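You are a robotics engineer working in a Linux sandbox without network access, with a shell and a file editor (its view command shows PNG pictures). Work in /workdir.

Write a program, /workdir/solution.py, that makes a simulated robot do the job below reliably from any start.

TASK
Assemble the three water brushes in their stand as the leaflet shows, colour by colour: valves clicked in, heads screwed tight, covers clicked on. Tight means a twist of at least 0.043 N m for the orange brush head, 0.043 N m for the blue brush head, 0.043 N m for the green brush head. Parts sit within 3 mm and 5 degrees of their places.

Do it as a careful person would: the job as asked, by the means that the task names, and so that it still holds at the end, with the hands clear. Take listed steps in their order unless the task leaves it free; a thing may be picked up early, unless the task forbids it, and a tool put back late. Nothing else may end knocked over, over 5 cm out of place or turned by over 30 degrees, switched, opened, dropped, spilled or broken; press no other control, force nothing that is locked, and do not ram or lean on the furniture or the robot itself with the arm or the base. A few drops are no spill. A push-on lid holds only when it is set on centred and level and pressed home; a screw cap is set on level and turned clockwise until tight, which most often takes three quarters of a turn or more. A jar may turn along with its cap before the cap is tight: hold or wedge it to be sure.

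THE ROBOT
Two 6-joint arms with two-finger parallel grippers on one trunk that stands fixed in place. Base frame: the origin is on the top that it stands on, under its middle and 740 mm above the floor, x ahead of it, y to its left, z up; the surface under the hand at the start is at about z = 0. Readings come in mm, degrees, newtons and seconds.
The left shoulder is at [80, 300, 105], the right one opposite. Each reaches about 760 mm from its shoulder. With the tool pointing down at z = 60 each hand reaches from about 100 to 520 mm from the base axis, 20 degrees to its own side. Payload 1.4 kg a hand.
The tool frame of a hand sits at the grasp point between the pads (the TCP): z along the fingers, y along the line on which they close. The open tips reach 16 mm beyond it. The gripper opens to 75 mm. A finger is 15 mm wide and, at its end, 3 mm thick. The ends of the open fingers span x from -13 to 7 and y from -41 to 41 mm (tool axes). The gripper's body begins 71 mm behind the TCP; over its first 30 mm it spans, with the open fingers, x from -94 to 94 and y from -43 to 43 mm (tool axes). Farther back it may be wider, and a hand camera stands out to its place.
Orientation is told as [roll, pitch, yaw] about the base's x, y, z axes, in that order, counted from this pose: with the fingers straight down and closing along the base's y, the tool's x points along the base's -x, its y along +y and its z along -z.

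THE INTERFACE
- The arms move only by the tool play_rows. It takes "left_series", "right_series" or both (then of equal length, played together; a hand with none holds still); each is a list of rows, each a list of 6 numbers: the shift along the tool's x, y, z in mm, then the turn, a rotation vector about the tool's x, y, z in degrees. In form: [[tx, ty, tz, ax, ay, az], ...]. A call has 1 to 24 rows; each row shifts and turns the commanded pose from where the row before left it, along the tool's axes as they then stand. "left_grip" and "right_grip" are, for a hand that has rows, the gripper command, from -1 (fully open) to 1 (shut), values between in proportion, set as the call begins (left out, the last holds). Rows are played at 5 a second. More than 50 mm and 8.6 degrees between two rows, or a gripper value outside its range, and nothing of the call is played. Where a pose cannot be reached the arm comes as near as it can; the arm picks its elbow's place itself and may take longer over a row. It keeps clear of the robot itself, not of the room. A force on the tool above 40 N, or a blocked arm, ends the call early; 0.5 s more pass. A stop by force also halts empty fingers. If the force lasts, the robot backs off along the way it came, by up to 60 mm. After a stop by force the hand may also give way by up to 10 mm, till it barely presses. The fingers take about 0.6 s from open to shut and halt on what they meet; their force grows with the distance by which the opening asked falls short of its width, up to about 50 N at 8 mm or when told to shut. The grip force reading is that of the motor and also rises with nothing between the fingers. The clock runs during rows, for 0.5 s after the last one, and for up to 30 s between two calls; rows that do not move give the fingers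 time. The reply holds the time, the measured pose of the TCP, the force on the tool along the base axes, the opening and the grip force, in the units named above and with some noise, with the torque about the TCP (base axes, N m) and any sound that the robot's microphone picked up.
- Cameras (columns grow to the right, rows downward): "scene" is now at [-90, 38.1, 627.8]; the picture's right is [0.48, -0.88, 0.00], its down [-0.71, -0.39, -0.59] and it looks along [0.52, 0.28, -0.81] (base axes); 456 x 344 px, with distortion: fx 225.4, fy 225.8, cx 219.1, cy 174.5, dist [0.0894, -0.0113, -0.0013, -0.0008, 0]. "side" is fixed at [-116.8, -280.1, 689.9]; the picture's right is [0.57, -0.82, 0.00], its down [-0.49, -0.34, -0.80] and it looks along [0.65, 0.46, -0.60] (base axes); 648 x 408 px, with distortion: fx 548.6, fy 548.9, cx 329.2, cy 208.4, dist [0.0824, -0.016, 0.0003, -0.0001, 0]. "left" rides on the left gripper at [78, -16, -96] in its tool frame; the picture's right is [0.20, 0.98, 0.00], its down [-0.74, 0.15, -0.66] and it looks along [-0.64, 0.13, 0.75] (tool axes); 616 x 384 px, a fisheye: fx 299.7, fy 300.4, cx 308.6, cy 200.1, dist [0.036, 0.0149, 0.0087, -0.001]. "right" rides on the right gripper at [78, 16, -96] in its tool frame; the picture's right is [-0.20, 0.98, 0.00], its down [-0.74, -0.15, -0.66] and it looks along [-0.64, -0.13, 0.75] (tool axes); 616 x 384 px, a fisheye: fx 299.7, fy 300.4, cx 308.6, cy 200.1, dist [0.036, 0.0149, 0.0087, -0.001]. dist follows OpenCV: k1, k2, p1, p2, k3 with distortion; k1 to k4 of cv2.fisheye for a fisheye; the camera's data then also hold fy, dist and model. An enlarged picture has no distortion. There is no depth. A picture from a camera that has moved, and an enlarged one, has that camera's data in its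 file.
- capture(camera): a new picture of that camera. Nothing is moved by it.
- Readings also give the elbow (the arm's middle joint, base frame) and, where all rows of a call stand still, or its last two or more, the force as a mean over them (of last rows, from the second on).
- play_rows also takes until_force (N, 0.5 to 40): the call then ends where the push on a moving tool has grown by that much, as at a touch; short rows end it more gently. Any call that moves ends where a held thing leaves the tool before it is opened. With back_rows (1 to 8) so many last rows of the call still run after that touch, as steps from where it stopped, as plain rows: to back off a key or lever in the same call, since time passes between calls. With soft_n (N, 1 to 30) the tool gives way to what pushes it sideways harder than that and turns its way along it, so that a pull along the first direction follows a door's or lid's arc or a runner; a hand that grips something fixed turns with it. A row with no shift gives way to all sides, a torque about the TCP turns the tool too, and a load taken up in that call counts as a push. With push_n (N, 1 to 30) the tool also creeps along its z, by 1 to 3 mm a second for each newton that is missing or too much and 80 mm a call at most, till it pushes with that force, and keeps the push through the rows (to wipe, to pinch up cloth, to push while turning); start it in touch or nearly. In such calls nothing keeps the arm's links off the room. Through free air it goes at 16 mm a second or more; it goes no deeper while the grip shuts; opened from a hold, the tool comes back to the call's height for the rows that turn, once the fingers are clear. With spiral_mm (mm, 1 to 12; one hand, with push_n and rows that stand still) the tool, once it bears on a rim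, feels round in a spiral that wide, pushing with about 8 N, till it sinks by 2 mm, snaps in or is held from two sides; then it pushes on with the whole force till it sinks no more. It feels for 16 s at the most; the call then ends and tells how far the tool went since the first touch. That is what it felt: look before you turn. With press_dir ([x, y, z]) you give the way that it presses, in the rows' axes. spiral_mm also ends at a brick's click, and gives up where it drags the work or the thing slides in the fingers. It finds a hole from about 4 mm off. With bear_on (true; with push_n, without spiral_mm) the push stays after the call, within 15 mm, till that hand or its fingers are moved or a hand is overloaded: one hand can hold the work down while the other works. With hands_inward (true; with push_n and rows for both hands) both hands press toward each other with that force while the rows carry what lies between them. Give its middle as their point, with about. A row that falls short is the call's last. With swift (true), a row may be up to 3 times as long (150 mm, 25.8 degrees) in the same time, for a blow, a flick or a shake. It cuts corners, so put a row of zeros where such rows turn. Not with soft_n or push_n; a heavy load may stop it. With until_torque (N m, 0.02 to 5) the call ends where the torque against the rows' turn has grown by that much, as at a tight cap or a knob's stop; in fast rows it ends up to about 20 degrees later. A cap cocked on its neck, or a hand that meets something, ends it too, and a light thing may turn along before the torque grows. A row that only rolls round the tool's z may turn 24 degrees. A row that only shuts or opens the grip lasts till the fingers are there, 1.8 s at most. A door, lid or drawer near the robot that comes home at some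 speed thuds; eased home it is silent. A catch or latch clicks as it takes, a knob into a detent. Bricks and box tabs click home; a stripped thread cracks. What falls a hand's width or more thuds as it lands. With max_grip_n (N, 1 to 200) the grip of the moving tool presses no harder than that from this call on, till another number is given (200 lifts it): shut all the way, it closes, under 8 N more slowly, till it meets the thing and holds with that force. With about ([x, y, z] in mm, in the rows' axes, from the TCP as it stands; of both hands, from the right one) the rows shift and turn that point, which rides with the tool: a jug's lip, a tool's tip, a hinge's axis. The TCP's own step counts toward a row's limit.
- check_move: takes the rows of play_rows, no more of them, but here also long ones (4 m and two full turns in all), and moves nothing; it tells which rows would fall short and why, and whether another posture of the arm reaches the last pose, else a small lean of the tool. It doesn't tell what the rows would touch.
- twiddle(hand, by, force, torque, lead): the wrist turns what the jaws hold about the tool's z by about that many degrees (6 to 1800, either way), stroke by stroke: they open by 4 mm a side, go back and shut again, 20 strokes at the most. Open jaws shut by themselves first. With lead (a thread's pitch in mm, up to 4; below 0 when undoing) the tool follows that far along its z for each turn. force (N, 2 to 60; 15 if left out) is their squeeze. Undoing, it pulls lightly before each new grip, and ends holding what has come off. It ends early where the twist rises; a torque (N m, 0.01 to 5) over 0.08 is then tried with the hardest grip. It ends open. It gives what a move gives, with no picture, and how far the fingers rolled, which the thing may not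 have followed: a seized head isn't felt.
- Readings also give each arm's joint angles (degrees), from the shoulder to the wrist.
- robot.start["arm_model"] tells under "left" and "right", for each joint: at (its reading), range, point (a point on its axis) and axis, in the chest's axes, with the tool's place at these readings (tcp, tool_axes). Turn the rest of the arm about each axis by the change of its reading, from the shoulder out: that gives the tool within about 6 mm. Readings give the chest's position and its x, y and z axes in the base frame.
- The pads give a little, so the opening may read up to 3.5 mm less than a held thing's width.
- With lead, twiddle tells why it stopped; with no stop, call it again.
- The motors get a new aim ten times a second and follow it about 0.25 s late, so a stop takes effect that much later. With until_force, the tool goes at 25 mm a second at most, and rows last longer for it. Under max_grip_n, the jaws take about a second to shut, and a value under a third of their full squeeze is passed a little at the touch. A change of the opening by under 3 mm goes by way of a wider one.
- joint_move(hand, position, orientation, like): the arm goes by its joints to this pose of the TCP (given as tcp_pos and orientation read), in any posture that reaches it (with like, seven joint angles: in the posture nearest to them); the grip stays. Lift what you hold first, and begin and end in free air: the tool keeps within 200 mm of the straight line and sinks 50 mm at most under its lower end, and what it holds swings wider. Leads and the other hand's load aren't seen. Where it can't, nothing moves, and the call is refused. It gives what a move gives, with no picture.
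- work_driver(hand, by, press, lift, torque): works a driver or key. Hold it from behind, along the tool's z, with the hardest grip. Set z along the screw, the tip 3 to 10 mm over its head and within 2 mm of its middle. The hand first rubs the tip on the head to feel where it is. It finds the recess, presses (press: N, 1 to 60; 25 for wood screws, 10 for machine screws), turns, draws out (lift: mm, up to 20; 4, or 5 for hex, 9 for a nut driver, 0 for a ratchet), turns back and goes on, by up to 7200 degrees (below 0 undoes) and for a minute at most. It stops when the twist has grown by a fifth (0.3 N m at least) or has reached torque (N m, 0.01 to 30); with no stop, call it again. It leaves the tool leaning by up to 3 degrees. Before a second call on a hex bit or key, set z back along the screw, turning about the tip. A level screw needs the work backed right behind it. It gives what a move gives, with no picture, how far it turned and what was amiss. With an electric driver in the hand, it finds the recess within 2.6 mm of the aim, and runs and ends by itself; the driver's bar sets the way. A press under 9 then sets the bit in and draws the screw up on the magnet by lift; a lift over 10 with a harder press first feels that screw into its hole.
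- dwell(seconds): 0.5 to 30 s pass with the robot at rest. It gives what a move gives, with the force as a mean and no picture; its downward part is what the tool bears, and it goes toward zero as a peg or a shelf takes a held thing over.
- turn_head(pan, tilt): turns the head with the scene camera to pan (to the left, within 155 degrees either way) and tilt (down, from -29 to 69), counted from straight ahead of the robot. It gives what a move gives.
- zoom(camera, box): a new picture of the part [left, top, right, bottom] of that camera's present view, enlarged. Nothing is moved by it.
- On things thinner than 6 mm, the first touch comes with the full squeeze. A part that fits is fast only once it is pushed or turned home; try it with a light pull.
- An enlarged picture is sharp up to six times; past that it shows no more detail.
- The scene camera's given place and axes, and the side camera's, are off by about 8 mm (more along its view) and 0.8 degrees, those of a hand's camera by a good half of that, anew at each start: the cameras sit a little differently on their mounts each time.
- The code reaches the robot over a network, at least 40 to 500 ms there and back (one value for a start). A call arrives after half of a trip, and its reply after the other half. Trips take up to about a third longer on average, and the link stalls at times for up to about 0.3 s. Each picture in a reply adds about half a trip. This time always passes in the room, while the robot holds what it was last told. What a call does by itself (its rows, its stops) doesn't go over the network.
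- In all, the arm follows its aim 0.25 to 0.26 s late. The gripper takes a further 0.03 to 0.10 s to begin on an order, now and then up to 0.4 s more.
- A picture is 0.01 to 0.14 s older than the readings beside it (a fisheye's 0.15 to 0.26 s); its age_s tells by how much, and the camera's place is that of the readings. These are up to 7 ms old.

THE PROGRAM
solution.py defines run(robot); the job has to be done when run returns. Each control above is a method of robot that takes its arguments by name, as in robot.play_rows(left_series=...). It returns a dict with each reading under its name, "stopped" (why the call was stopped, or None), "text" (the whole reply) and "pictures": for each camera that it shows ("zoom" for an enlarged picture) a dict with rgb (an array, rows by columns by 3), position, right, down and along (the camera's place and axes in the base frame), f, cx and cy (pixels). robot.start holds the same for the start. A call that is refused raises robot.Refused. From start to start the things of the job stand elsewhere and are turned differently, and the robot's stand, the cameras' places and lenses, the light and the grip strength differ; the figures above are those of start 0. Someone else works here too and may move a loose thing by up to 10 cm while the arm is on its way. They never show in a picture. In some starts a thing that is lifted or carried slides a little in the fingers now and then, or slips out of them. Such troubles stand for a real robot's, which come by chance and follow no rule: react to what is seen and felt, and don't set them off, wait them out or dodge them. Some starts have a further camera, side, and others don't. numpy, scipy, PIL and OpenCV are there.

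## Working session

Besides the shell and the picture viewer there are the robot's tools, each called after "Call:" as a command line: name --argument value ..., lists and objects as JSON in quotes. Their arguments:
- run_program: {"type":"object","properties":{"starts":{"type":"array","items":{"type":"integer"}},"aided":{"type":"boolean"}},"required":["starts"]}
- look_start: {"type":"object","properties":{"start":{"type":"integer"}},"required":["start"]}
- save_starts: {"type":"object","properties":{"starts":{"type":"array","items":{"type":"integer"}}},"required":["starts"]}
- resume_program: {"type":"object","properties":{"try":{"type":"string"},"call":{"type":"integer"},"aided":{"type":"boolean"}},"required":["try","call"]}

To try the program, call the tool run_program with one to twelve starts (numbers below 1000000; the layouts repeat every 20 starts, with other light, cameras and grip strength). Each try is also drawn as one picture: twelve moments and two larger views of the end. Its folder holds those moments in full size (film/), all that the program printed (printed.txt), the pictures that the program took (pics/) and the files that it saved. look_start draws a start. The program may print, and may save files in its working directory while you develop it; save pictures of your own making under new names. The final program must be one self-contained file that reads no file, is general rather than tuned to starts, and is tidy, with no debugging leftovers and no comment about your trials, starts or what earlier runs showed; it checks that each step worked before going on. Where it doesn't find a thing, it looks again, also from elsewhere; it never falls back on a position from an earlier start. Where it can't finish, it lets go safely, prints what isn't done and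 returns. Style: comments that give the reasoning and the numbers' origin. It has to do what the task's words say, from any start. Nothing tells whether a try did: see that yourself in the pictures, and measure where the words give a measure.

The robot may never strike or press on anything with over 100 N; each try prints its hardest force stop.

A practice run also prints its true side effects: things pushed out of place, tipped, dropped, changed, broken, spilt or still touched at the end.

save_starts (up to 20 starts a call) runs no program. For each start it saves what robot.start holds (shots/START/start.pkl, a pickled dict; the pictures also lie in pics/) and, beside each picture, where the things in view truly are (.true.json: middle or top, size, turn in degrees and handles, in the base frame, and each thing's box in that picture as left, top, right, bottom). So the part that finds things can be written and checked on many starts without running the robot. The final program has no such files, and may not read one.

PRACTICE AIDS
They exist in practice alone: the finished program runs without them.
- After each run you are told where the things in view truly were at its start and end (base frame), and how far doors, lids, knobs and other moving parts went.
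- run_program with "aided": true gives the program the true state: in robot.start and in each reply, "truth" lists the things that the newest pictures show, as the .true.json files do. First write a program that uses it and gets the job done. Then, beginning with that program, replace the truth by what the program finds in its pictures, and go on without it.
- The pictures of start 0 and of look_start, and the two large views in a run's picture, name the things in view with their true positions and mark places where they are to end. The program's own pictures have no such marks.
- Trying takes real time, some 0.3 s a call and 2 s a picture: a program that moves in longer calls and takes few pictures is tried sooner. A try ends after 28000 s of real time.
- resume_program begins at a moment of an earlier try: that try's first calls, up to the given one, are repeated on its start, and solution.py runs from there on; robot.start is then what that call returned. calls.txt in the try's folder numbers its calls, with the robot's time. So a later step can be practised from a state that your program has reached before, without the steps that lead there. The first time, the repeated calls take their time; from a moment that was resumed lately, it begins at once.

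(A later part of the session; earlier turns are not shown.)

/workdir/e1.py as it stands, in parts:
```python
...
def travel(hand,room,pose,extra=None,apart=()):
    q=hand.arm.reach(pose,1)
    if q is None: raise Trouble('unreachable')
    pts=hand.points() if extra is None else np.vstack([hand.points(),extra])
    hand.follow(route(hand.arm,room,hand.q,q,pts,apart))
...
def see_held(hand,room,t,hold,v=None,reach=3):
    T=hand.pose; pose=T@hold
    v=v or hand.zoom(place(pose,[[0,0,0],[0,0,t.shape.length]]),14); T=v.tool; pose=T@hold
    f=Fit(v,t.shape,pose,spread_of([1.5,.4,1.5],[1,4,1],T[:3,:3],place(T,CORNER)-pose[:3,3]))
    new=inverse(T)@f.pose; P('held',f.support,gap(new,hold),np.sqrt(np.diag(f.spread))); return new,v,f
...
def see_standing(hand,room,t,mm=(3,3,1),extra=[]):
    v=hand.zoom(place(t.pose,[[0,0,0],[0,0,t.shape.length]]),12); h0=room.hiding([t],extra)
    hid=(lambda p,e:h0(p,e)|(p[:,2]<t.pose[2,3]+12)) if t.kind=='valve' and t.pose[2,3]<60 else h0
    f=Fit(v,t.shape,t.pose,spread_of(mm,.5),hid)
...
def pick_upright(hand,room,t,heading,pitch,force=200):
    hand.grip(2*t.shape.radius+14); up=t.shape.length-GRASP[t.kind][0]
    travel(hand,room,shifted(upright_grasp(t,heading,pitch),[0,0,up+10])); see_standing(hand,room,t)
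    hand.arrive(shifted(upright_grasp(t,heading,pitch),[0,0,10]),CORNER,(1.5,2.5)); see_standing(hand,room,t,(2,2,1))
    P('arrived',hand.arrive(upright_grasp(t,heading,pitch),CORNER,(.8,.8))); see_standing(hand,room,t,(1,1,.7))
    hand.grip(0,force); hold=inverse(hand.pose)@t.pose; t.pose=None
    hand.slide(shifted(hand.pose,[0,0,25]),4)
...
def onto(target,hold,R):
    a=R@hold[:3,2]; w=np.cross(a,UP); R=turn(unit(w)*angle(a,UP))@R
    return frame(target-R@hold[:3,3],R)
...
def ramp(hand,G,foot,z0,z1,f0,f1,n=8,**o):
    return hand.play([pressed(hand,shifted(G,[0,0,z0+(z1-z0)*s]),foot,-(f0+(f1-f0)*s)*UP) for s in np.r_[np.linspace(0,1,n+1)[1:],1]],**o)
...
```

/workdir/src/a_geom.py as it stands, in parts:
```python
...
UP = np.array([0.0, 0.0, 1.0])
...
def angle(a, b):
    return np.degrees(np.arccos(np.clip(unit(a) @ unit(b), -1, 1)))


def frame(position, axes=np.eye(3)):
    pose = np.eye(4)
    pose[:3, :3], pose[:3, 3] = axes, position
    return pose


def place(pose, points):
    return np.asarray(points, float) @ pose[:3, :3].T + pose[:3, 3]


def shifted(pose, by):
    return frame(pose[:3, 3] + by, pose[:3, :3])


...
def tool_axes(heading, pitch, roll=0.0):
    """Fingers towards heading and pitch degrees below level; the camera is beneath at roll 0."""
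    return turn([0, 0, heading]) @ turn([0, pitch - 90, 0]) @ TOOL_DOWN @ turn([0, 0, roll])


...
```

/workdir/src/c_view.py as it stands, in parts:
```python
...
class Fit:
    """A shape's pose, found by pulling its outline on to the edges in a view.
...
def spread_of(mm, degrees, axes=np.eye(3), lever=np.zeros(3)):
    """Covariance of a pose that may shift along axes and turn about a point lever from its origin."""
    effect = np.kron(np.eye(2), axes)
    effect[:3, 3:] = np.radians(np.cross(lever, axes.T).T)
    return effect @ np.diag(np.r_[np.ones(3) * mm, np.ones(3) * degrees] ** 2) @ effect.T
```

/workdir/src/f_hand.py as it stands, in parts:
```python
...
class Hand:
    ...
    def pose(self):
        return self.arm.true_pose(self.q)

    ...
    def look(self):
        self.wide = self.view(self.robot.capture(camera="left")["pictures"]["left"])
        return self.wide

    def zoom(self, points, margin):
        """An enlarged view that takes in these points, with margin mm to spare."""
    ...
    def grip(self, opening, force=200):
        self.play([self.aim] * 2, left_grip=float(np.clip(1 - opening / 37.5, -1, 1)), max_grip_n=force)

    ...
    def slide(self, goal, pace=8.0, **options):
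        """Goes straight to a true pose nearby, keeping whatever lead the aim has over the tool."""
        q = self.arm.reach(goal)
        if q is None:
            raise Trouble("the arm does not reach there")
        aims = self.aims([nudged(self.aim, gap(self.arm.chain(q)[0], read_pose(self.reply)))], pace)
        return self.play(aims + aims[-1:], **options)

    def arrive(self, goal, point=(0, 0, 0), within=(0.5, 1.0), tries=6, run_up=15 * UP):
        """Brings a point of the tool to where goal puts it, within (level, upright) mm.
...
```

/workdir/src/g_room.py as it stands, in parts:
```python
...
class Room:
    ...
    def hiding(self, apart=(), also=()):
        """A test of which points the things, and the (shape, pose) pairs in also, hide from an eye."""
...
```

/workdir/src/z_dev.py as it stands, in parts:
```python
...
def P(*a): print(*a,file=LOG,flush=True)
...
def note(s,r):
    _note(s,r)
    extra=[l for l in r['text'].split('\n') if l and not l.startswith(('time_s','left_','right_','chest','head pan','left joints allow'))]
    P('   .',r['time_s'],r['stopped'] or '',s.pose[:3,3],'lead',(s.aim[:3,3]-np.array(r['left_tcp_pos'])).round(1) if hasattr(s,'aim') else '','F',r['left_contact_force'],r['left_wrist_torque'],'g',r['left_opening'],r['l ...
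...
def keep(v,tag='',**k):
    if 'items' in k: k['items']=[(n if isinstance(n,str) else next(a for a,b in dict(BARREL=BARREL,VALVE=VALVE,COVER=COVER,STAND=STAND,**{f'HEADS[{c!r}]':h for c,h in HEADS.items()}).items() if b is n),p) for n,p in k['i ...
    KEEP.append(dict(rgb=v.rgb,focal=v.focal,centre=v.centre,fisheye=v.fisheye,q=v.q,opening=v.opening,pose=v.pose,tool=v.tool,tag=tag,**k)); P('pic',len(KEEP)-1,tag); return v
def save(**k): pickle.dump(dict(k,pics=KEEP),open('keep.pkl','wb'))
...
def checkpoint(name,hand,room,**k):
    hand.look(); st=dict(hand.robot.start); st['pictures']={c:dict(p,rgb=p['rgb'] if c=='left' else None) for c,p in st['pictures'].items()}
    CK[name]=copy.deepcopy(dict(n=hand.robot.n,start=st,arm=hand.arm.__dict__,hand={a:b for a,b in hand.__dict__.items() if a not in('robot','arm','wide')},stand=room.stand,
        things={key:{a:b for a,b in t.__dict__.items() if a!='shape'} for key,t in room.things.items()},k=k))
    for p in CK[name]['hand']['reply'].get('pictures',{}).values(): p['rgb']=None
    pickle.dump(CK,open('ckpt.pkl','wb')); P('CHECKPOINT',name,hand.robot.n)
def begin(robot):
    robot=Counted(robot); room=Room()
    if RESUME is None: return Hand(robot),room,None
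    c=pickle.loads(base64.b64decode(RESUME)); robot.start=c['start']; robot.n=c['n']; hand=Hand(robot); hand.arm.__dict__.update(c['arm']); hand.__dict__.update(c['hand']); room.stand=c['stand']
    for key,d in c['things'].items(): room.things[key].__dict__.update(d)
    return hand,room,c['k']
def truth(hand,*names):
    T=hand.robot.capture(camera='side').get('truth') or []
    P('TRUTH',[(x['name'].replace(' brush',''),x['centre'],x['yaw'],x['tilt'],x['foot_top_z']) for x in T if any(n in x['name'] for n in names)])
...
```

```bash
cd /workdir && cat src/z_dev.py e1.py; cat mk.sh res.sh
```

```text
import pickle
np.set_printoptions(precision=2,suppress=True,linewidth=200)
LOG=open('log.txt','w')
def P(*a): print(*a,file=LOG,flush=True)
KEEP=[]
_note=Hand.note
def note(s,r):
    _note(s,r)
    extra=[l for l in r['text'].split('\n') if l and not l.startswith(('time_s','left_','right_','chest','head pan','left joints allow'))]
    P('   .',r['time_s'],r['stopped'] or '',s.pose[:3,3],'lead',(s.aim[:3,3]-np.array(r['left_tcp_pos'])).round(1) if hasattr(s,'aim') else '','F',r['left_contact_force'],r['left_wrist_torque'],'g',r['left_opening'],r['left_gripper_force'],' | '.join(extra)[:400])
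Hand.note=note
def keep(v,tag='',**k):
    if 'items' in k: k['items']=[(n if isinstance(n,str) else next(a for a,b in dict(BARREL=BARREL,VALVE=VALVE,COVER=COVER,STAND=STAND,**{f'HEADS[{c!r}]':h for c,h in HEADS.items()}).items() if b is n),p) for n,p in k['items']]
    KEEP.append(dict(rgb=v.rgb,focal=v.focal,centre=v.centre,fisheye=v.fisheye,q=v.q,opening=v.opening,pose=v.pose,tool=v.tool,tag=tag,**k)); P('pic',len(KEEP)-1,tag); return v
def save(**k): pickle.dump(dict(k,pics=KEEP),open('keep.pkl','wb'))
def truthy(room):
    T={'barrel':dict(blue=(721,129),orange=(721,189),green=(721,249)),'valve':dict(orange=(335,130),green=(335,190),blue=(335,250)),
       'head':dict(green=(270,130),blue=(270,190),orange=(270,250)),'cover':dict(blue=(205,130),orange=(205,190),green=(205,250))}
    W=room.stand@inverse(frame([485,180,49]))
    for (c,k),t in room.things.items():
        x,y=T[k][c]; t.pose=W@(along([x+52,y,22],[-1,0,0]) if k=='barrel' else frame([x,y,10 if k=='valve' else 9]))
def sight_pose(arm,target,axes,distance,beyond=18):
    cam=arm.camera(); ray=axes@cam[:3,:3]@turn([beyond,0,0])@UP
    return frame(target-distance*ray-axes@cam[:3,3],axes)
CAL=[(-10,66,0,230),(-55,60,0,210),(40,58,0,210),(-80,45,180,240),(-75,58,0,200),(0,45,0,220),(-30,55,45,210),(-5,50,-50,210)]
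def devcal(hand,room):
    arm=hand.arm; S=[]; room.stand=frame([485,180,49]); truthy(room); P('seat',seat_camera(hand),arm.errors)
    for i,(h,p,r,d) in enumerate(CAL):
        pose=sight_pose(arm,room.stand[:3,3],tool_axes(h,p,r),d); q=arm.reach(pose,2)
        if q is None or room.clearance(carried(pose,hand.points()))<25: P('skip',i); continue
        hand.follow(route(arm,room,hand.q,q,hand.points(),margin=40)); v=keep(hand.look(),'cal')
        f=Fit(v,STAND,room.stand,spread_of(15,4))
        pass
        if f.support>.75: S.append((v.q,v.pose,f)); room.stand,res=calibrate(arm,S,room.stand); truthy(room); P('cal',f.support,arm.errors,room.stand[:3,3],res.std())
        else: P('cal failed',f.support)

def state(hand,room,**k): return repr(dict(errors=hand.arm.errors.round(4).tolist(),mount=hand.arm.mount.round(6).tolist(),stand=room.stand.round(6).tolist(),things={key:t.pose.round(6).tolist() for key,t in room.things.items() if t.pose is not None},**k))
def other(hand,cam,Q,half,tag=''):
    c=hand.robot.start['pictures'].get(cam) or hand.robot.capture(camera=cam)['pictures'][cam]
    X=(np.array(Q)-c['position'])@np.c_[c['right'],c['down'],c['along']]; x=X[:2]/X[2]; u=x*(1+c['dist'][0]*(x@x))*c['f']+[c['cx'],c['cy']]
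    z=hand.robot.zoom(camera=cam,box=[int(u[0]-half),int(u[1]-half),int(u[0]+half),int(u[1]+half)])['pictures']['zoom']
    KEEP.append(dict(rgb=z['rgb'],tag=tag,plain=True)); P('pic',len(KEEP)-1,cam,tag)

import base64,copy
CK={}; RESUME=None
class Counted:
    def __init__(s,r): s.r=r; s.n=0; s.start=r.start; s.Refused=r.Refused
    def __getattr__(s,k):
        def f(**a):
            s.n+=1; return getattr(s.r,k)(**a)
        return f
def checkpoint(name,hand,room,**k):
    hand.look(); st=dict(hand.robot.start); st['pictures']={c:dict(p,rgb=p['rgb'] if c=='left' else None) for c,p in st['pictures'].items()}
    CK[name]=copy.deepcopy(dict(n=hand.robot.n,start=st,arm=hand.arm.__dict__,hand={a:b for a,b in hand.__dict__.items() if a not in('robot','arm','wide')},stand=room.stand,
        things={key:{a:b for a,b in t.__dict__.items() if a!='shape'} for key,t in room.things.items()},k=k))
    for p in CK[name]['hand']['reply'].get('pictures',{}).values(): p['rgb']=None
    pickle.dump(CK,open('ckpt.pkl','wb')); P('CHECKPOINT',name,hand.robot.n)
def begin(robot):
    robot=Counted(robot); room=Room()
    if RESUME is None: return Hand(robot),room,None
    c=pickle.loads(base64.b64decode(RESUME)); robot.start=c['start']; robot.n=c['n']; hand=Hand(robot); hand.arm.__dict__.update(c['arm']); hand.__dict__.update(c['hand']); room.stand=c['stand']
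    for key,d in c['things'].items(): room.things[key].__dict__.update(d)
    return hand,room,c['k']
def truth(hand,*names):
    T=hand.robot.capture(camera='side').get('truth') or []
    P('TRUTH',[(x['name'].replace(' brush',''),x['centre'],x['yaw'],x['tilt'],x['foot_top_z']) for x in T if any(n in x['name'] for n in names)])
def relang(hand,c='blue'):
    T={x['name']:x for x in hand.robot.capture(camera='side').get('truth') or []}
    b,h=T.get(c+' brush barrel'),T.get(c+' brush head')
    return None if not (b and h) else ((h['yaw']-b['yaw']+180)%360-180,b['yaw'],b['foot_top_z'][0],b['tilt'])
CORNER=np.array([7.,0,16])
def travel(hand,room,pose,extra=None,apart=()):
    q=hand.arm.reach(pose,1)
    if q is None: raise Trouble('unreachable')
    pts=hand.points() if extra is None else np.vstack([hand.points(),extra])
    hand.follow(route(hand.arm,room,hand.q,q,pts,apart))
def barrel_grasp(t,yaw,pitch):
    ax=-t.pose[:3,2]; R=tool_axes(np.degrees(np.arctan2(ax[1],ax[0]))+yaw,pitch)
    return frame(place(t.pose,[0,0,98.5])-7*UP-R@CORNER,R)
def see_lying(hand,room,t,reach=6):
    v=hand.zoom(place(t.pose,[[0,0,104],[0,0,0]]),14)
    f=Fit(v,BARREL,t.pose,spread_of([3,3,1.5],[.4,.4,2],lever=t.pose[:3,2]*90),room.hiding([t]))
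    keep(v,f'lying {f.support:.2f}',items=[('BARREL',f.pose)]); P('lying',f.support,gap(f.pose,t.pose),place(f.pose,[0,0,91.5])); t.pose=f.pose
def pick_barrel(hand,room,t):
    arm=hand.arm; best=None
    for yaw in sorted(range(-30,31,2),key=abs):
        for pitch in range(50,33,-1):
            G=barrel_grasp(t,yaw,pitch); H=shifted(G,[0,0,27]); qs=[arm.reach(x,3) for x in (G,H)]
            if all(q is not None and q[2]>27 for q in qs):
                c=room.clearance(carried(G,hand.points(30)),[t])
                if c>3: best=(yaw,pitch,c)
                break
        if best: break
    P('plan',best); yaw,pitch,_=best
    hand.grip(28)
    travel(hand,room,shifted(barrel_grasp(t,yaw,pitch),[0,0,27])); see_lying(hand,room,t)
    hand.arrive(shifted(barrel_grasp(t,yaw,pitch),[0,0,12]),CORNER,(1.5,2)); see_lying(hand,room,t,3)
    P('arrived',hand.arrive(barrel_grasp(t,yaw,pitch),CORNER,(1,1))); see_lying(hand,room,t,3)
    hand.grip(0,10 if yaw else 200); keep(hand.zoom(place(t.pose,[[0,0,104],[0,0,0]]),14),'shut')
    if hand.opening>17: raise Trouble('posts')
    hand.slide(shifted(hand.pose,[-3,0,18]),4); hand.grip(0); hand.slide(shifted(hand.pose,[-15,0,15]))
    R=tool_axes(0,pitch); hold=along(CORNER+R.T@[98.5,0,7],R.T@[-1,0,0]); return hold
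def see_held(hand,room,t,hold,v=None,reach=3):
    T=hand.pose; pose=T@hold
    v=v or hand.zoom(place(pose,[[0,0,0],[0,0,t.shape.length]]),14); T=v.tool; pose=T@hold
    f=Fit(v,t.shape,pose,spread_of([1.5,.4,1.5],[1,4,1],T[:3,:3],place(T,CORNER)-pose[:3,3]))
    new=inverse(T)@f.pose; P('held',f.support,gap(new,hold),np.sqrt(np.diag(f.spread))); return new,v,f
def over(room,k,hold,h,R):
    a=R@hold[:3,2]; w=np.cross(a,UP); R=turn(unit(w)*angle(a,UP))@R
    return frame(place(room.stand,Stand.HOLES[k])+h*UP-R@hold[:3,3],R)
def barrel_over(hand,room,t,k):
    hold=pick_barrel(hand,room,t); t.pose=None
    hold,v,f=see_held(hand,room,t,hold); keep(v,'held',items=[('BARREL',f.pose)])
    R=tool_axes(-80,45,180)
    extra=np.c_[place(hold,[[0,0,z] for z in range(6,100,10)]),np.full(10,8)]
    travel(hand,room,over(room,k,hold,25,R),extra); keep(hand.look(),'wide')
    for h in (10,4,4,4,4,4):
        hole=place(room.stand,Stand.HOLES[k])
        v=hand.zoom(np.array([hole+[-60,0,0],hole+[60,0,0]]),10)
        hold,v,f=see_held(hand,room,t,hold,v)
        g=Fit(v,STAND,room.stand,spread_of([1.5,1.5,1],.25),room.hiding(also=[(BARREL,f.pose)])); room.stand=g.pose
        keep(v,f'over {f.support:.2f} {g.support:.2f}',items=[('BARREL',f.pose),('STAND',g.pose)])
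        miss=f.pose[:3,3]-place(g.pose,Stand.HOLES[k]); P('miss',miss,angle(f.pose[:3,2],g.pose[:3,2]))
        if np.hypot(*miss[:2])<.6 and miss[2]<5.5: break
        hand.arrive(over(room,k,hold,h,R),hold[:3,3],(.5,1.5),3)
    return hold
GRASP=dict(valve=(17.0,2.5),head=(6,5),cover=(14,5))
def upright_grasp(t,heading,pitch,pose=None):
    pose=t.pose if pose is None else pose
    h,inset=GRASP[t.kind]; R=tool_axes(heading,pitch); f=turn([0,0,heading])[:,0]
    return frame(place(pose,[0,0,h])-inset*f-R@CORNER,R)
def see_standing(hand,room,t,mm=(3,3,1),extra=[]):
    v=hand.zoom(place(t.pose,[[0,0,0],[0,0,t.shape.length]]),12); h0=room.hiding([t],extra)
    hid=(lambda p,e:h0(p,e)|(p[:,2]<t.pose[2,3]+12)) if t.kind=='valve' and t.pose[2,3]<60 else h0
    f=Fit(v,t.shape,t.pose,spread_of(mm,.5),hid)
    keep(v,f'{t.kind} {f.support:.2f}',items=[(t.shape,f.pose)]); P('standing',f.support,gap(f.pose,t.pose),np.sqrt(np.diag(f.spread))); t.pose=f.pose
def pick_upright(hand,room,t,heading,pitch,force=200):
    hand.grip(2*t.shape.radius+14); up=t.shape.length-GRASP[t.kind][0]
    travel(hand,room,shifted(upright_grasp(t,heading,pitch),[0,0,up+10])); see_standing(hand,room,t)
    hand.arrive(shifted(upright_grasp(t,heading,pitch),[0,0,10]),CORNER,(1.5,2.5)); see_standing(hand,room,t,(2,2,1))
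    P('arrived',hand.arrive(upright_grasp(t,heading,pitch),CORNER,(.8,.8))); see_standing(hand,room,t,(1,1,.7))
    hand.grip(0,force); hold=inverse(hand.pose)@t.pose; t.pose=None
    hand.slide(shifted(hand.pose,[0,0,25]),4)
    hold,v,f=see_held(hand,room,t,hold); keep(v,f'held {f.support:.2f}',items=[(t.shape,f.pose)]); P('hold',hold[:3,3],hold[:3,2]); return hold
def onto(target,hold,R):
    a=R@hold[:3,2]; w=np.cross(a,UP); R=turn(unit(w)*angle(a,UP))@R
    return frame(target-R@hold[:3,3],R)
def see_both(hand,room,t,hold,b,mm=(1.5,1.5,.7)):
    top=place(b.pose,[0,0,b.shape.length]); T=hand.pose
    v=hand.zoom(np.array([top-25*UP,top,place(T@hold,[0,0,t.shape.length])]),8)
    hold,v,f=see_held(hand,room,t,hold,v)
    g=Fit(v,b.shape,b.pose,spread_of(mm,.4,lever=b.pose[:3,2]*b.shape.length),room.hiding([b],[(t.shape,f.pose)])); b.pose=g.pose
    keep(v,f'both {f.support:.2f} {g.support:.2f}',items=[(t.shape,f.pose),(b.shape,g.pose)])
    miss=f.pose[:3,3]-place(g.pose,[0,0,b.shape.length]); P('miss',miss,angle(f.pose[:3,2],g.pose[:3,2]),'top',place(g.pose,[0,0,b.shape.length])); return hold,miss
def align(hand,room,t,hold,b,heading,pitch,hs=(10,4,4,4)):
    R=tool_axes(heading,pitch); top=lambda:place(b.pose,[0,0,b.shape.length])
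    extra=np.c_[place(hold,[[0,0,z] for z in np.linspace(6,t.shape.length-4,5)]),np.full(5,t.shape.radius)]
    travel(hand,room,onto(top()+(hs[0]+12)*UP,hold,R),extra); keep(hand.look(),'wide')
    for h in hs:
        hold,miss=see_both(hand,room,t,hold,b)
        if np.hypot(*miss[:2])<.6 and h==hs[-1] and miss[2]<h+2: break
        hand.arrive(onto(top()+h*UP,hold,R),hold[:3,3],(.5,1.5),2)
    return hold
def down(hand): return (read_pose(hand.reply)[:3,:3].T@hand.arm.chain(hand.q)[0][:3,:3]@hand.pose[:3,:3].T@-UP).tolist()
def held_wide(hand,room,t,hold):
    T=hand.pose; v=hand.zoom(place(T,[CORNER]),28); T=v.tool; c=place(hold,[0,0,93]); best=None
    for a in (-24,-12,0,12,24):
        h=frame(c)@frame([0,0,0],turn([0,a,0]))@frame(-c)@hold; pose=T@h
        f=Fit(v,t.shape,pose,spread_of([1.5,.4,1.5],[1,4,1],T[:3,:3],place(T,c)-pose[:3,3]))
        if best is None or f.support>best.support: best=f
    new=inverse(T)@best.pose; a=np.degrees(np.arctan2(new[0,2],-new[2,2])); P('HELD',round(best.support,2),'angle',round(a,1),'h93',place(new,[0,0,93]),hand.opening); keep(v,f'{a:.1f} {best.support:.2f}',items=[('BARREL',best.pose)]); return new
STIFF=np.array([80,80,80,10,10,10.])
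def pressed(hand,goal,point,force,torque=np.zeros(3)):
    arm=hand.arm; q=arm.reach(goal); tool,pts,axes=arm.chain(arm.bent(q))
    tau=np.cross(axes,place(tool,point)-pts)@force/1000+axes@torque
    return nudged(arm.chain(q+np.degrees(tau/STIFF))[0],hand.lead)
def see_over(hand,room,t,hold,k):
    hole=place(room.stand,Stand.HOLES[k])
    v=hand.zoom(np.array([hole+[-60,0,0],hole+[60,0,0]]),10)
    hold,v,f=see_held(hand,room,t,hold,v)
    g=Fit(v,STAND,room.stand,spread_of([1.5,1.5,1],.25),room.hiding(also=[(BARREL,f.pose)])); room.stand=g.pose
    keep(v,f'over {f.support:.2f} {g.support:.2f}',items=[('BARREL',f.pose),('STAND',g.pose)])
    miss=f.pose[:3,3]-place(g.pose,Stand.HOLES[k]); P('miss',miss,angle(f.pose[:3,2],g.pose[:3,2]),'hole',place(g.pose,Stand.HOLES[k])); return hold,miss
def dip(hand,G,foot,F=1.5):
    hand.play([pressed(hand,shifted(G,[0,0,z]),foot,-f*F*UP) for z,f in ((2,0),(1,0),(0,0),(-1,.2),(-1,.5),(-1,.8),(-1,1),(-1,1))])
def ramp(hand,G,foot,z0,z1,f0,f1,n=8,**o):
    return hand.play([pressed(hand,shifted(G,[0,0,z0+(z1-z0)*s]),foot,-(f0+(f1-f0)*s)*UP) for s in np.r_[np.linspace(0,1,n+1)[1:],1]],**o)
def swing(hand,G,foot,a0,a1,F,step=5,**o):
    c=place(G,foot); n=int(abs(a1-a0)/step)+1
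    return hand.play([pressed(hand,frame(c)@frame([0,0,0],turn([0,0,a]))@frame(-c)@G,foot,np.array(F,float)) for a in np.r_[np.linspace(a0,a1,n+1)[1:],a1]],**o)
def yawed(G,foot,a):
    c=place(G,foot); return frame(c)@frame([0,0,0],turn([0,0,a]))@frame(-c)@G
def axial(hand,foot):
    r=hand.reply; T=hand.pose; return np.array(r['left_wrist_torque'])+np.cross(T[:3,3]-place(T,foot),r['left_contact_force'])/1000
#!/bin/bash
cat /workdir/src/[a-z]_*.py "$@" > /workdir/solution.py
#!/bin/bash
# res.sh rundir name exp.py...
d=$1; n=$2; shift 2
cat /workdir/src/[a-z]_*.py "$@" > /workdir/solution.py
python - <<PY
import pickle,base64
c=pickle.load(open('/workdir/runs/$d/ckpt.pkl','rb'))['$n']
open('/workdir/solution.py','a').write('\nRESUME=%r\n'%base64.b64encode(pickle.dumps(c)))
print('call',c['n'])
PY
```

View /workdir/v/a.png

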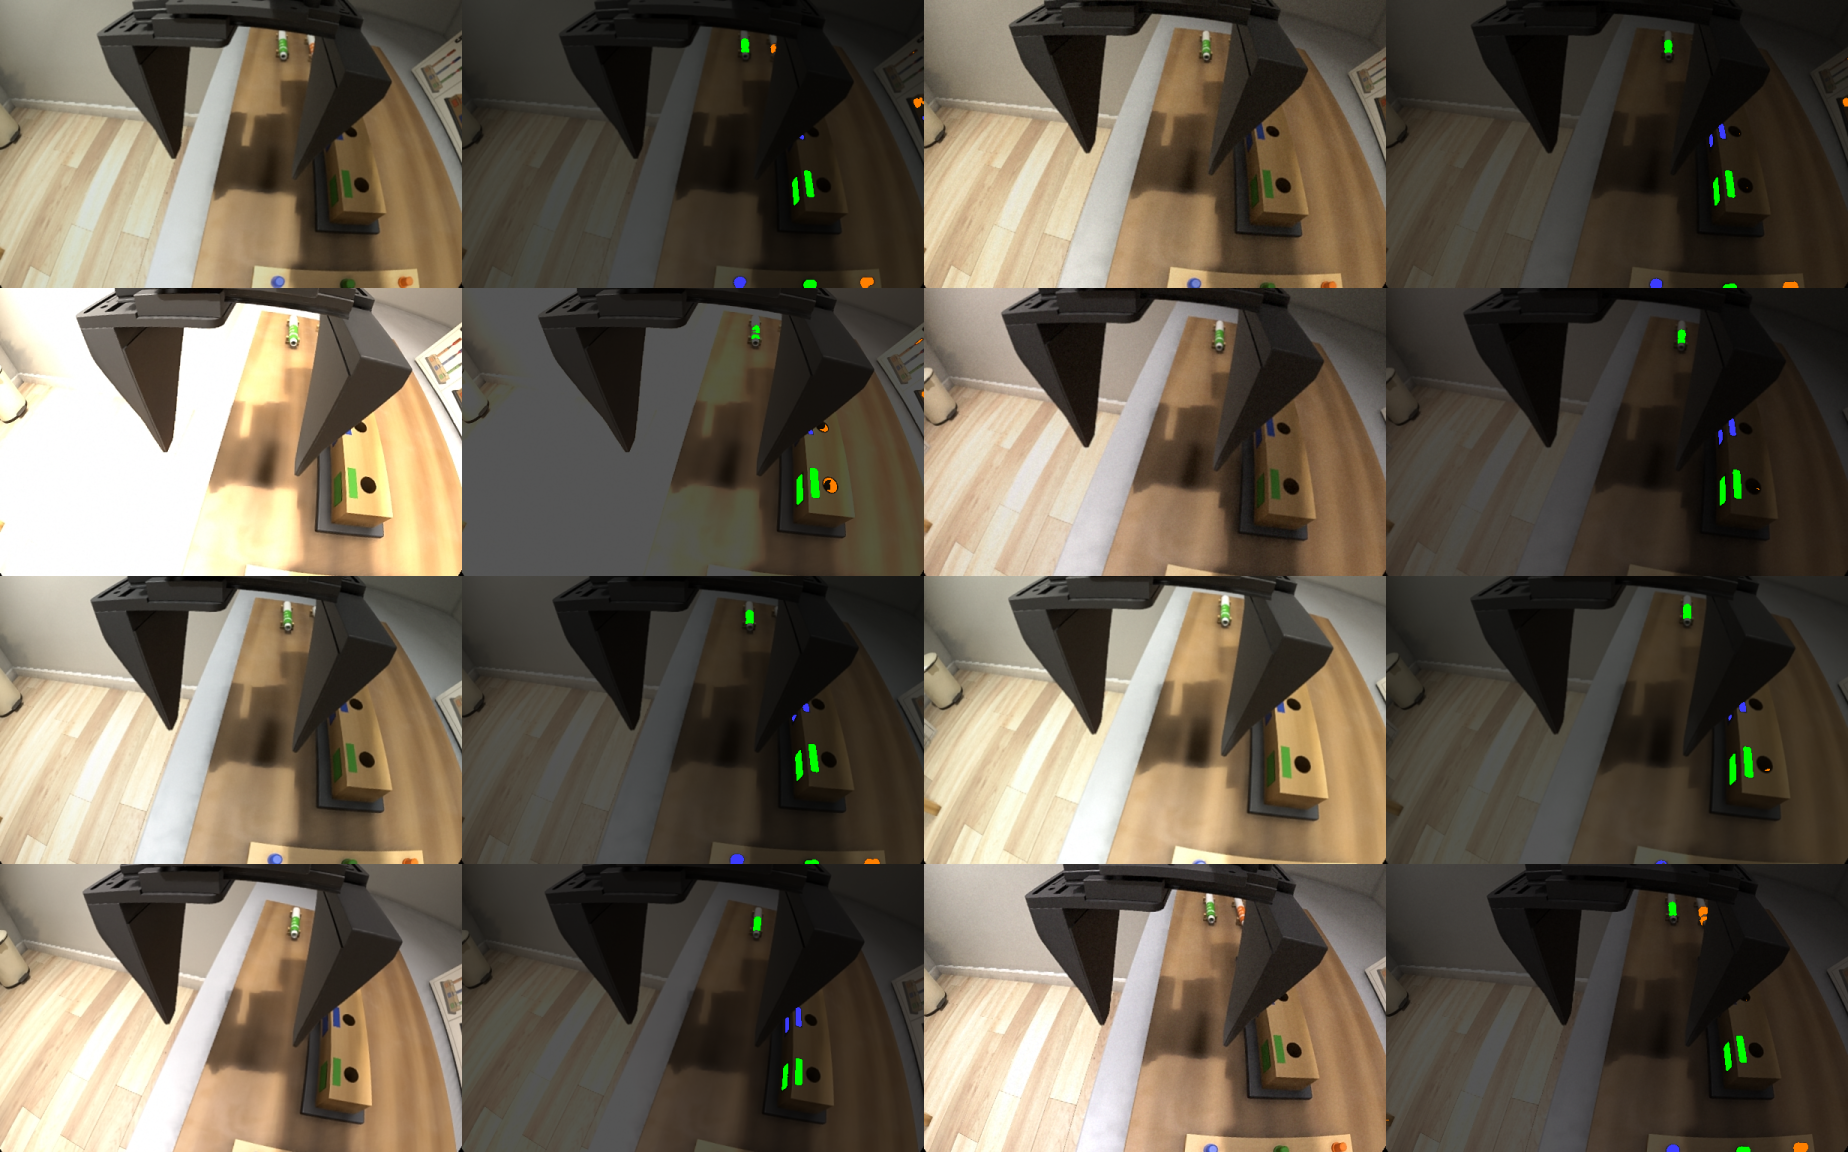

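```bash
cd /workdir && for f in x4.py x5.py x6.py x7.py x8.py x9.py t11.py dev.py kin.py mont.py; do echo "## $f"; cat $f; done
```

```text
## x4.py
def run(robot):
    hand,room,K=begin(robot); arm=hand.arm
    try:
        hold=K['hold']; t=b=room.things['blue','barrel']; R=tool_axes(-80,60,180)
        hand.slide(shifted(hand.pose,[0,0,11]),2); hold=held_wide(hand,room,t,hold)
        for off in ([0,0],[1.5,0],[0,1.5],[0,-1.5],[-1.5,0],[0,3],[0,-3],[20,0]):
            hand.arrive(shifted(over(room,1,hold,3,R),np.r_[off,0]),hold[:3,3],(.4,1.5),4); P('OFF',off,place(inverse(room.stand),place(hand.pose,hold[:3,3])))
            for i in range(2):
                hand.slide(shifted(hand.pose,[0,0,-8]),2); P('bottom',place(inverse(room.stand),place(hand.pose,hold[:3,3])))
            hold=held_wide(hand,room,t,hold)
            if off[0]==20:
                for d in ([0,5,0],[0,5,0],[0,-10,0],[0,-10,0]): hand.slide(shifted(hand.pose,d),2); hold=held_wide(hand,room,t,hold)
            hand.slide(shifted(hand.pose,[0,0,25]),4)
    finally: save()
## x5.py
def held_wide(hand,room,t,hold):
    T=hand.pose; v=hand.zoom(place(T,[CORNER]),28); T=v.tool; c=place(hold,[0,0,93]); best=None
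    for a in (-24,-12,0,12,24):
        h=frame(c)@frame([0,0,0],turn([0,a,0]))@frame(-c)@hold; pose=T@h
        f=Fit(v,t.shape,pose,spread_of([1.5,.4,1.5],[1,4,1],T[:3,:3],place(T,c)-pose[:3,3]))
        if best is None or f.support>best.support: best=f
    new=inverse(T)@best.pose; a=np.degrees(np.arctan2(new[0,2],-new[2,2])); P('HELD',round(best.support,2),'angle',round(a,1),'h93',place(new,[0,0,93]),hand.opening); keep(v,f'{a:.1f} {best.support:.2f}',items=[('BARREL',best.pose)]); return new
def run(robot):
    hand,room,K=begin(robot); arm=hand.arm
    try:
        if K is None: devcal(hand,room); checkpoint('cal',hand,room)
        for colour,pull in (('blue',0),('green',16)):
            t=room.things[colour,'barrel']; hand.grip(30)
            G=lambda h,d,p: frame(place(t.pose,[0,0,h])-d*UP-tool_axes(0,p)@CORNER,tool_axes(0,p))
            p=next(p for p in range(50,30,-1) if all((q:=arm.reach(x,3)) is not None and q[2]>27 for x in (G(98,7,p),G(98,-20,p))))
            P('pitch',p)
            travel(hand,room,G(98.5,-20,p)); see_lying(hand,room,t); hand.arrive(G(98.5,-5,p),CORNER,(2,3)); see_lying(hand,room,t)
            hand.arrive(G(98.5,7,p),CORNER,(.8,1)); see_lying(hand,room,t)
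            if pull:
                hand.play([hand.aim]*6,left_grip=1,max_grip_n=10)
                if hand.opening>17: P('posts'); continue
                hand.slide(shifted(hand.pose,[-pull,0,2]),3); hand.grip(30); t.pose=shifted(t.pose,[-pull,0,0]); see_lying(hand,room,t)
                hand.arrive(G(86,8,p),CORNER,(.8,1)); see_lying(hand,room,t)
            hand.grip(0); hold=inverse(hand.pose)@t.pose
            if hand.opening>17: P('posts'); hand.grip(30); continue
            hold=held_wide(hand,room,t,hold); low=hand.pose
            for i in range(3):
                hand.slide(shifted(hand.pose,[-4,0,10]),4); hold=held_wide(hand,room,t,hold)
            hand.robot.dwell(seconds=5); hold=held_wide(hand,room,t,hold)
            hand.slide(shifted(low,[0,0,2]),4); hand.grip(30); hand.slide(shifted(hand.pose,[-20,0,30]))
    finally: save()
## x6.py
def run(robot):
    hand,room,K=begin(robot); arm=hand.arm
    try:
        hold=K['hold']; t=b=room.things['blue','barrel']; R=tool_axes(-80,60,180)
        hand.slide(shifted(hand.pose,[0,0,11]),2); hold=held_wide(hand,room,t,hold)
        bottom=lambda: place(inverse(room.stand),place(hand.pose,hold[:3,3]))
        hand.arrive(over(room,1,hold,4,R),hold[:3,3],(.6,1.5),3); hold,miss=see_over(hand,room,t,hold,1)
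        for off in ([0,0],[1.5,0],[0,1.5],[-1.5,0],[0,-1.5],[2,2],[-2,-2],[2,-2],[-2,2],[0,0]):
            hand.arrive(shifted(over(room,1,hold,3,R),np.r_[off,0]),hold[:3,3],(.6,1.5),2); hold,miss=see_over(hand,room,t,hold,1)
            G=shifted(over(room,1,hold,0,R),np.r_[off,0]); foot=hold[:3,3]
            hand.play([pressed(hand,shifted(G,[0,0,z]),foot,-f*UP) for z,f in ((2,0),(1,0),(0,0),(-1,.3),(-1,.8),(-1,1.2),(-1,1.5),(-1,1.5))]); a=bottom()
            if a[2]>-2.5:
                hand.play([pressed(hand,shifted(G,[r*np.cos(th),r*np.sin(th),-1]),foot,-1.5*UP) for r,th in zip(np.r_[np.linspace(1,5,20),3,1,0,0],np.arange(24)*np.pi/4)])
            P('RESULT',off,miss,a,bottom())
            hand.play(hand.aims([pressed(hand,shifted(G,[0,0,15]),foot,0*UP)],4))
    finally: save()
## x7.py
def run(robot):
    hand,room,K=begin(robot); arm=hand.arm
    try:
        hold=K['hold']; t=b=room.things['blue','barrel']; R=tool_axes(-80,60,180)
        hand.slide(shifted(hand.pose,[0,0,11]),2); hold=held_wide(hand,room,t,hold)
        bottom=lambda: place(inverse(room.stand),place(hand.pose,hold[:3,3]))
        for i in range(10):
            hand.arrive(over(room,1,hold,3,R),hold[:3,3],(.6,1.5),2); hold,miss=see_over(hand,room,t,hold,1)
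            if np.hypot(*miss[:2])>1.3: continue
            G=over(room,1,hold,0,R); dip(hand,G,hold[:3,3]); P('RESULT',miss,bottom())
            if bottom()[2]<-2.5: break
        ramp(hand,G,hold[:3,3],-4,-32,1.5,3,12); P('bottom',bottom()); ramp(hand,G,hold[:3,3],-32,-32,3,6); P('bottom',bottom()); z=bottom()[2]; ramp(hand,G,hold[:3,3],-32,z,6,0); P('bottom',bottom())
        hand.grip(32); hand.slide(shifted(hand.pose,[0,0,30]))
        b.pose=frame(place(room.stand,Stand.HOLES[1]-[0,0,31.5])); see_standing(hand,room,b,(1,1,1))
        checkpoint('barrel',hand,room)
        t=room.things['blue','valve']; hold=pick_upright(hand,room,t,-10,60); 
        hold=align(hand,room,t,hold,b,-30,60); checkpoint('valve_over',hand,room,hold=hold)
        top=lambda: place(b.pose,[0,0,104]); foot=hold[:3,3]; G=onto(top(),hold,tool_axes(-30,60)); rel=lambda: place(hand.pose,foot)-top()
        dip(hand,G,foot); P('REL',rel()); see_both(hand,room,t,hold,b); z,f=-1,1.5
        for f1 in (3,5,8,12,16):
            z1=min(z,rel()[2]-2); ramp(hand,G,foot,z,z1,f,f1); z,f=z1,f1; P('REL',f,rel()); see_both(hand,room,t,hold,b)
            if 'heard' in hand.reply['text']: break
    finally: save()
## x8.py
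def run(robot):
    hand,room,K=begin(robot); arm=hand.arm; hand.robot.n=259
    try:
        b=room.things['blue','barrel']; t=room.things['blue','head']; hold=K['hold']; foot=hold[:3,3]
        G=shifted(K['G'],-8*UP); f=0
        for F,step in (([0,0,-15],5),([0,0,-5],8.3),([0,0,-10],8.3),([0,0,-15],8.3),([0,0,-15],8.3),([0,0,-15],12.5),([0,0,-15],20),([0,0,-22],20),([4,0,-22],20)):
            F=np.array(F); hand.play([pressed(hand,G,foot,F*s) for s in (.2,.4,.6,.8,1,1)]); t0=hand.reply['time_s']
            ok=swing(hand,G,foot,0,-99,F,step,**({'swift':True} if step>9 else {})); P('AX',F,step,hand.reply['stopped'],round(hand.reply['time_s']-t0,1),axial(hand,foot),relang(hand))
            hand.play([pressed(hand,yawed(G,foot,-99),foot,F*s) for s in (.8,.6,.4,.2,0,0)]); P('AX   ',relang(hand))
            hand.grip(27); swing(hand,G,foot,-99,0,[0,0,0],7); hand.play([hand.aim]*5,left_grip=1,max_grip_n=200)
    finally: save()
## x9.py
def run(robot):
    hand,room,K=begin(robot); arm=hand.arm
    try:
        hand.grip(50)
        for kind in ('head','cover'):
            for c in COLOURS:
                t=room.things[c,kind]
                for h,p,up in ((-60,55,45),(-25,60,25),(35,62,55),(-90,70,50)):
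                    G=shifted(upright_grasp(t,h,p),up*UP); q=arm.reach(G,2)
                    if q is None or room.clearance(carried(G,hand.points()))<9 or np.hypot(*(place(G,[78,-16,-96])[:2]-[80,300]))<120: P('skip',c,kind,h); continue
                    travel(hand,room,G); v=hand.zoom(place(t.pose,[[0,0,0],[0,0,65 if kind=='head' else 48]]),8)
                    f=Fit(v,t.shape,t.pose,spread_of([3,3,1],.3),room.hiding([t])); keep(v,f'{c} {kind} {f.support:.2f}',items=[(kind.upper(),f.pose)],things={k:x.pose for k,x in room.things.items()},key=(c,kind))
    finally: save()
## t11.py
from dev import *
def masks(rgb):
    p=cv2.GaussianBlur(rgb.astype(np.float32),(0,0),1.0); r,g,b=np.log(p+10).transpose(2,0,1)
    def ex(x):
        small=cv2.resize(x,None,fx=1/8,fy=1/8,interpolation=cv2.INTER_AREA)
        from scipy.ndimage import median_filter
        return x-cv2.resize(median_filter(small,11,mode='nearest'),x.shape[::-1])
    return (r-g>.3)&(ex(r-g)>.2)&(r-b>.7), (b-np.maximum(r,g)>.25), (g-np.maximum(r,b)>.15)
ims=[]
for n in (0,5,16,14,3,7,11,18):
    s=load(n); s=s if isinstance(s,dict) else s[0]
    rgb=s['pictures']['left']['rgb'][::-1,::-1]; o,b,g=masks(rgb); m=rgb//3; m[o]=(255,128,0); m[b]=(60,60,255); m[g]=(0,255,0)
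    ims+=[np.ascontiguousarray(rgb[:,:,::-1]),np.ascontiguousarray(m[:,:,::-1])]
mont(ims,4,(462,288))
## dev.py
"offline helpers"
import glob,pickle,numpy as np,cv2
np.set_printoptions(precision=2,suppress=True,linewidth=200)
for f in sorted(glob.glob('/workdir/src/[a-y]_*.py')): exec(compile(open(f).read(),f,'exec'))
from kin import load
from mont import mont,rundir
def oldview(c,arm): return View(c,arm,np.array(c['r']['left_joint angles'])[JOINTS],c['r']['left_opening'])
def draw(v,items,scale=1,hidden=None,mask=False):
    im=np.ascontiguousarray(v.rgb[:,:,::-1])
    if mask: im=im.copy(); im[cv2.morphologyEx(v.hand,cv2.MORPH_GRADIENT,np.ones((3,3)))>0]=(255,255,0)
    im=cv2.resize(im,None,fx=scale,fy=scale,interpolation=cv2.INTER_CUBIC)
    for k,(sh,pose) in enumerate(items):
        P,T,ok=sh.outline(pose,v.eye); ok=ok&v.shows(P)
        if hidden: ok&=~hidden(P,v.eye)
        for u in v.project(P[ok]): cv2.circle(im,tuple(np.round(((u+.5)*scale-.5)*16).astype(int)),14,[(255,0,255),(0,255,255),(0,0,255)][k%3],-1,cv2.LINE_AA,4)
    return np.ascontiguousarray(im[::-1,::-1])
def kept(n,st=None):
    d=glob.glob(f'/workdir/runs/{int(n):03d}_*' if st is None else f'/workdir/runs/{int(n):03d}_start{st}')[0]
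    K=pickle.load(open(d+'/keep.pkl','rb')); return K
class _A:
    def __init__(s,d): s.d=d; s.mount=np.eye(4)
    def solve(s,*a): return None
    def true_pose(s,q): return s.d['tool']
    def camera(s): return inverse(s.d['tool'])@s.d['pose']
def view_of(d):
    pic=dict(rgb=d['rgb'],f=d['focal'][0],fy=d['focal'][1],cx=d['centre'][0],cy=d['centre'][1],position=d['pose'][:3,3],right=d['pose'][:3,0],down=d['pose'][:3,1],along=d['pose'][:3,2])
    if d['fisheye'] is not None: pic.update(model='fisheye',dist=d['fisheye'])
    return View(pic,_A(d),d['q'],d['opening'])
def show(K,idx,cols=3,size=(560,560),path='/workdir/v/a.png'):
    ims=[]
    for i in idx:
        d=K['pics'][i]; ims.append(np.ascontiguousarray(d['rgb'][:,:,::-1]) if d.get('plain') else draw(view_of(d),[(eval(n),p) for n,p in d.get('items',[])]))
    mont(ims,cols,size,path,labels=[f"{i} {K['pics'][i]['tag']}" for i in idx])
## kin.py
import numpy as np, pickle
from scipy.spatial.transform import Rotation as Rot
from scipy.optimize import least_squares
R0=np.diag([-1.,1,-1])
def ori2R(o): return Rot.from_euler('xyz',o,degrees=True).as_matrix()@R0
def R2ori(R): return Rot.from_matrix(R@R0).as_euler('xyz',degrees=True)
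def rot(axis,deg):
    a=np.asarray(axis,float); a=a/np.linalg.norm(a); t=np.radians(deg)
    K=np.array([[0,-a[2],a[1]],[a[2],0,-a[0]],[-a[1],a[0],0]])
    return np.eye(3)+np.sin(t)*K+(1-np.cos(t))*K@K
IDX=[0,1,3,4,5,6]
class Arm:
    def __init__(s,start,hand='left'):
        m=start['arm_model'][hand]; c=np.array(start['chest position'])
        s.at=np.array(m['at'])[IDX]; s.lim=np.array(m['range'])[IDX]
        s.pt=np.array(m['point'])[IDX]+c; s.ax=np.array(m['axis'])[IDX]; s.ax/=np.linalg.norm(s.ax,axis=1)[:,None]
        s.tcp=np.array(m['tcp'])+c; s.R=Rot.from_matrix(np.array(m['tool_axes']).T).as_matrix()
    def fk(s,q,full=False):
        R=np.eye(3); t=np.zeros(3); P=[];A=[]
        for i in range(6):
            P.append(R@s.pt[i]+t); A.append(R@s.ax[i])
            Ri=rot(s.ax[i],q[i]-s.at[i]); t=t+R@(s.pt[i]-Ri@s.pt[i]); R=R@Ri
        if full: return R@s.tcp+t,R@s.R,np.array(P),np.array(A)
        return R@s.tcp+t,R@s.R
    def jac(s,q):
        p,R,P,A=s.fk(q,True)
        return p,R,np.vstack([np.cross(A,p-P).T,A.T])
    def ik(s,p,R,q0,it=60,margin=0):
        q=np.array(q0,float)
        for k in range(it):
            pp,RR,J=s.jac(q)
            e=np.r_[p-pp,200*Rot.from_matrix(R@RR.T).as_rotvec()]
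            if np.linalg.norm(e)<0.02: break
            J[3:]*=200
            dq=np.degrees(np.linalg.solve(J.T@J+25*np.eye(6),J.T@e))
            dq*=min(1,20/np.abs(dq).max())
            q=np.clip(q+dq,s.lim[:,0]+margin,s.lim[:,1]-margin)
        return q,np.linalg.norm(e)
def load(n=0): return pickle.load(open(f'/workdir/shots/{n}/start.pkl','rb'))
if __name__=='__main__':
    np.set_printoptions(precision=1,suppress=True)
    for n in range(0,6):
        a=Arm(load(n))
        p,R,P,A=a.fk([0,0,90,90,90,0],True); print(p,R2ori(R)); print(P.ravel())
## mont.py
import sys,pickle,glob,cv2,numpy as np
def lastrun(k=1): return sorted(glob.glob('/workdir/runs/*'),key=lambda s:int(s.split('/')[-1].split('_')[0]))[-k]
def rundir(n): return glob.glob(f'/workdir/runs/{int(n):03d}_*')[0]
def mont(ims,cols,size,path='/workdir/v/a.png',labels=None):
    out=[]
    for i,im in enumerate(ims):
        h,w=im.shape[:2]; s=min(size[0]/w,size[1]/h); t=np.zeros((size[1],size[0],3),np.uint8)
        im=cv2.resize(im,(int(w*s),int(h*s)),interpolation=cv2.INTER_AREA if s<1 else cv2.INTER_CUBIC); t[:im.shape[0],:im.shape[1]]=im
        if labels: cv2.putText(t,str(labels[i]),(4,14),0,0.45,(0,255,255),1)
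        out.append(t)
    while len(out)%cols: out.append(np.zeros_like(out[0]))
    cv2.imwrite(path,np.vstack([np.hstack(out[i:i+cols]) for i in range(0,len(out),cols)]))
if __name__=='__main__':
    L=pickle.load(open(rundir(sys.argv[1])+'/log.pkl','rb'))
    if len(sys.argv)==2:
        for i,c in enumerate(L): print(i,c['cam'],c['tag'],c['rgb'].shape,c['f'])
    else:
        idx=eval(sys.argv[2]); cols=int(sys.argv[3]); size=eval(sys.argv[4])
        mont([np.ascontiguousarray(L[i]['rgb'][::-1,::-1,::-1] if L[i]['cam']=='left' else L[i]['rgb'][:,:,::-1]) for i in idx],cols,size,labels=[f"{i} {L[i]['tag']}" for i in idx])
```

View /workdir/start0/pics/000_side.png

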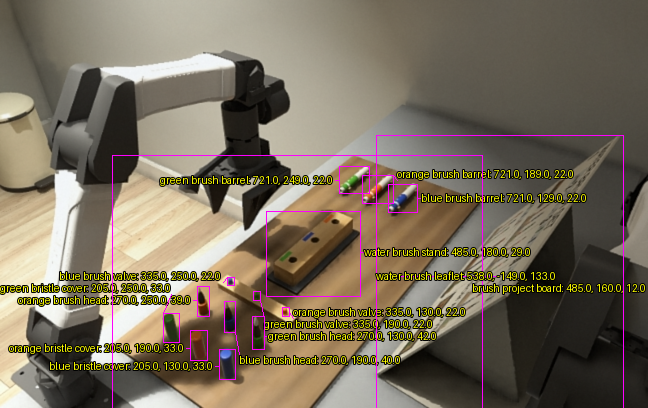

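View /workdir/start0/pics/000_scene.png

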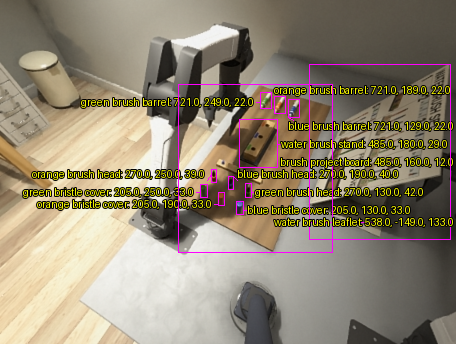

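```bash
cd /workdir && cat > x10.py <<'E'
def run(robot):
    hand,room,K=begin(robot); arm=hand.arm; hand.robot.n=259
    try:
        hand.note(robot.dwell(seconds=.5))
        b=room.things['blue','barrel']; hd=room.things['blue','head']
        hand.grip(32); hand.slide(shifted(hand.pose,-70*hand.pose[:3,2])); hd.pose=frame(place(b.pose,[0,0,96]))
        see_standing(hand,room,hd,(1.5,1.5,1)); P('head',hd.pose[:3,3]-b.pose[:3,3])
        t=room.things['blue','cover']; hold=pick_upright(hand,room,t,-50,65)
        R=tool_axes(-25,48); top=lambda h=0: place(hd.pose,[0,0,23.7+h]); foot=hold[:3,3]
        extra=np.c_[place(hold,[[0,0,z] for z in np.linspace(6,t.shape.length-4,5)]),np.full(5,t.shape.radius)]
        travel(hand,room,onto(top(50),hold,R),extra); keep(hand.look(),'wide')
        def both():
            nonlocal hold
            T=hand.pose; v=hand.zoom(np.array([top(-30),place(T@hold,[0,0,48])]),8)
            hold,v,f=see_held(hand,room,t,hold,v)
            g=Fit(v,hd.shape,hd.pose,spread_of([1.5,1.5,.7],.4),room.hiding([hd],[(t.shape,f.pose)])); hd.pose=g.pose
            keep(v,f'both {f.support:.2f} {g.support:.2f}',items=[(t.shape,f.pose),(hd.shape,g.pose)]); P('miss',f.pose[:3,3]-top(),angle(f.pose[:3,2],UP))
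        both()
        for h in (44,20,14):
            hand.arrive(onto(top(h),hold,R),hold[:3,3],(.6,1.5),2,run_up=12*UP); both()
        checkpoint('cover_over',hand,room,hold=hold)
        G=onto(top(),hold,R); rel=lambda: place(hand.pose,foot)-top()
        ramp(hand,G,foot,14,2,0,0,8); P('REL',rel()); both(); z,f=2,0
        for f1 in (2,4,7,10,13,17,21):
            z1=0; ramp(hand,G,foot,z,z1,f,f1); z,f=z1,f1; P('REL',f,rel()); both(); truth(hand,'blue')
        ramp(hand,G,foot,0,0,f,0); both(); hand.grip(32); hand.slide(shifted(hand.pose,-70*hand.pose[:3,2])); keep(hand.zoom(np.array([top(-30),top(50)]),8),'end'); truth(hand,'blue')
    finally: save()
E
ls runs | tail -8; ./res.sh $(ls runs | grep ^034) stroke4 e1.py x10.py
```

```text
031_start0
032_start0
033_start0
034_start0
035_start0
036_start0
037_start0
038_start0
call 226
```

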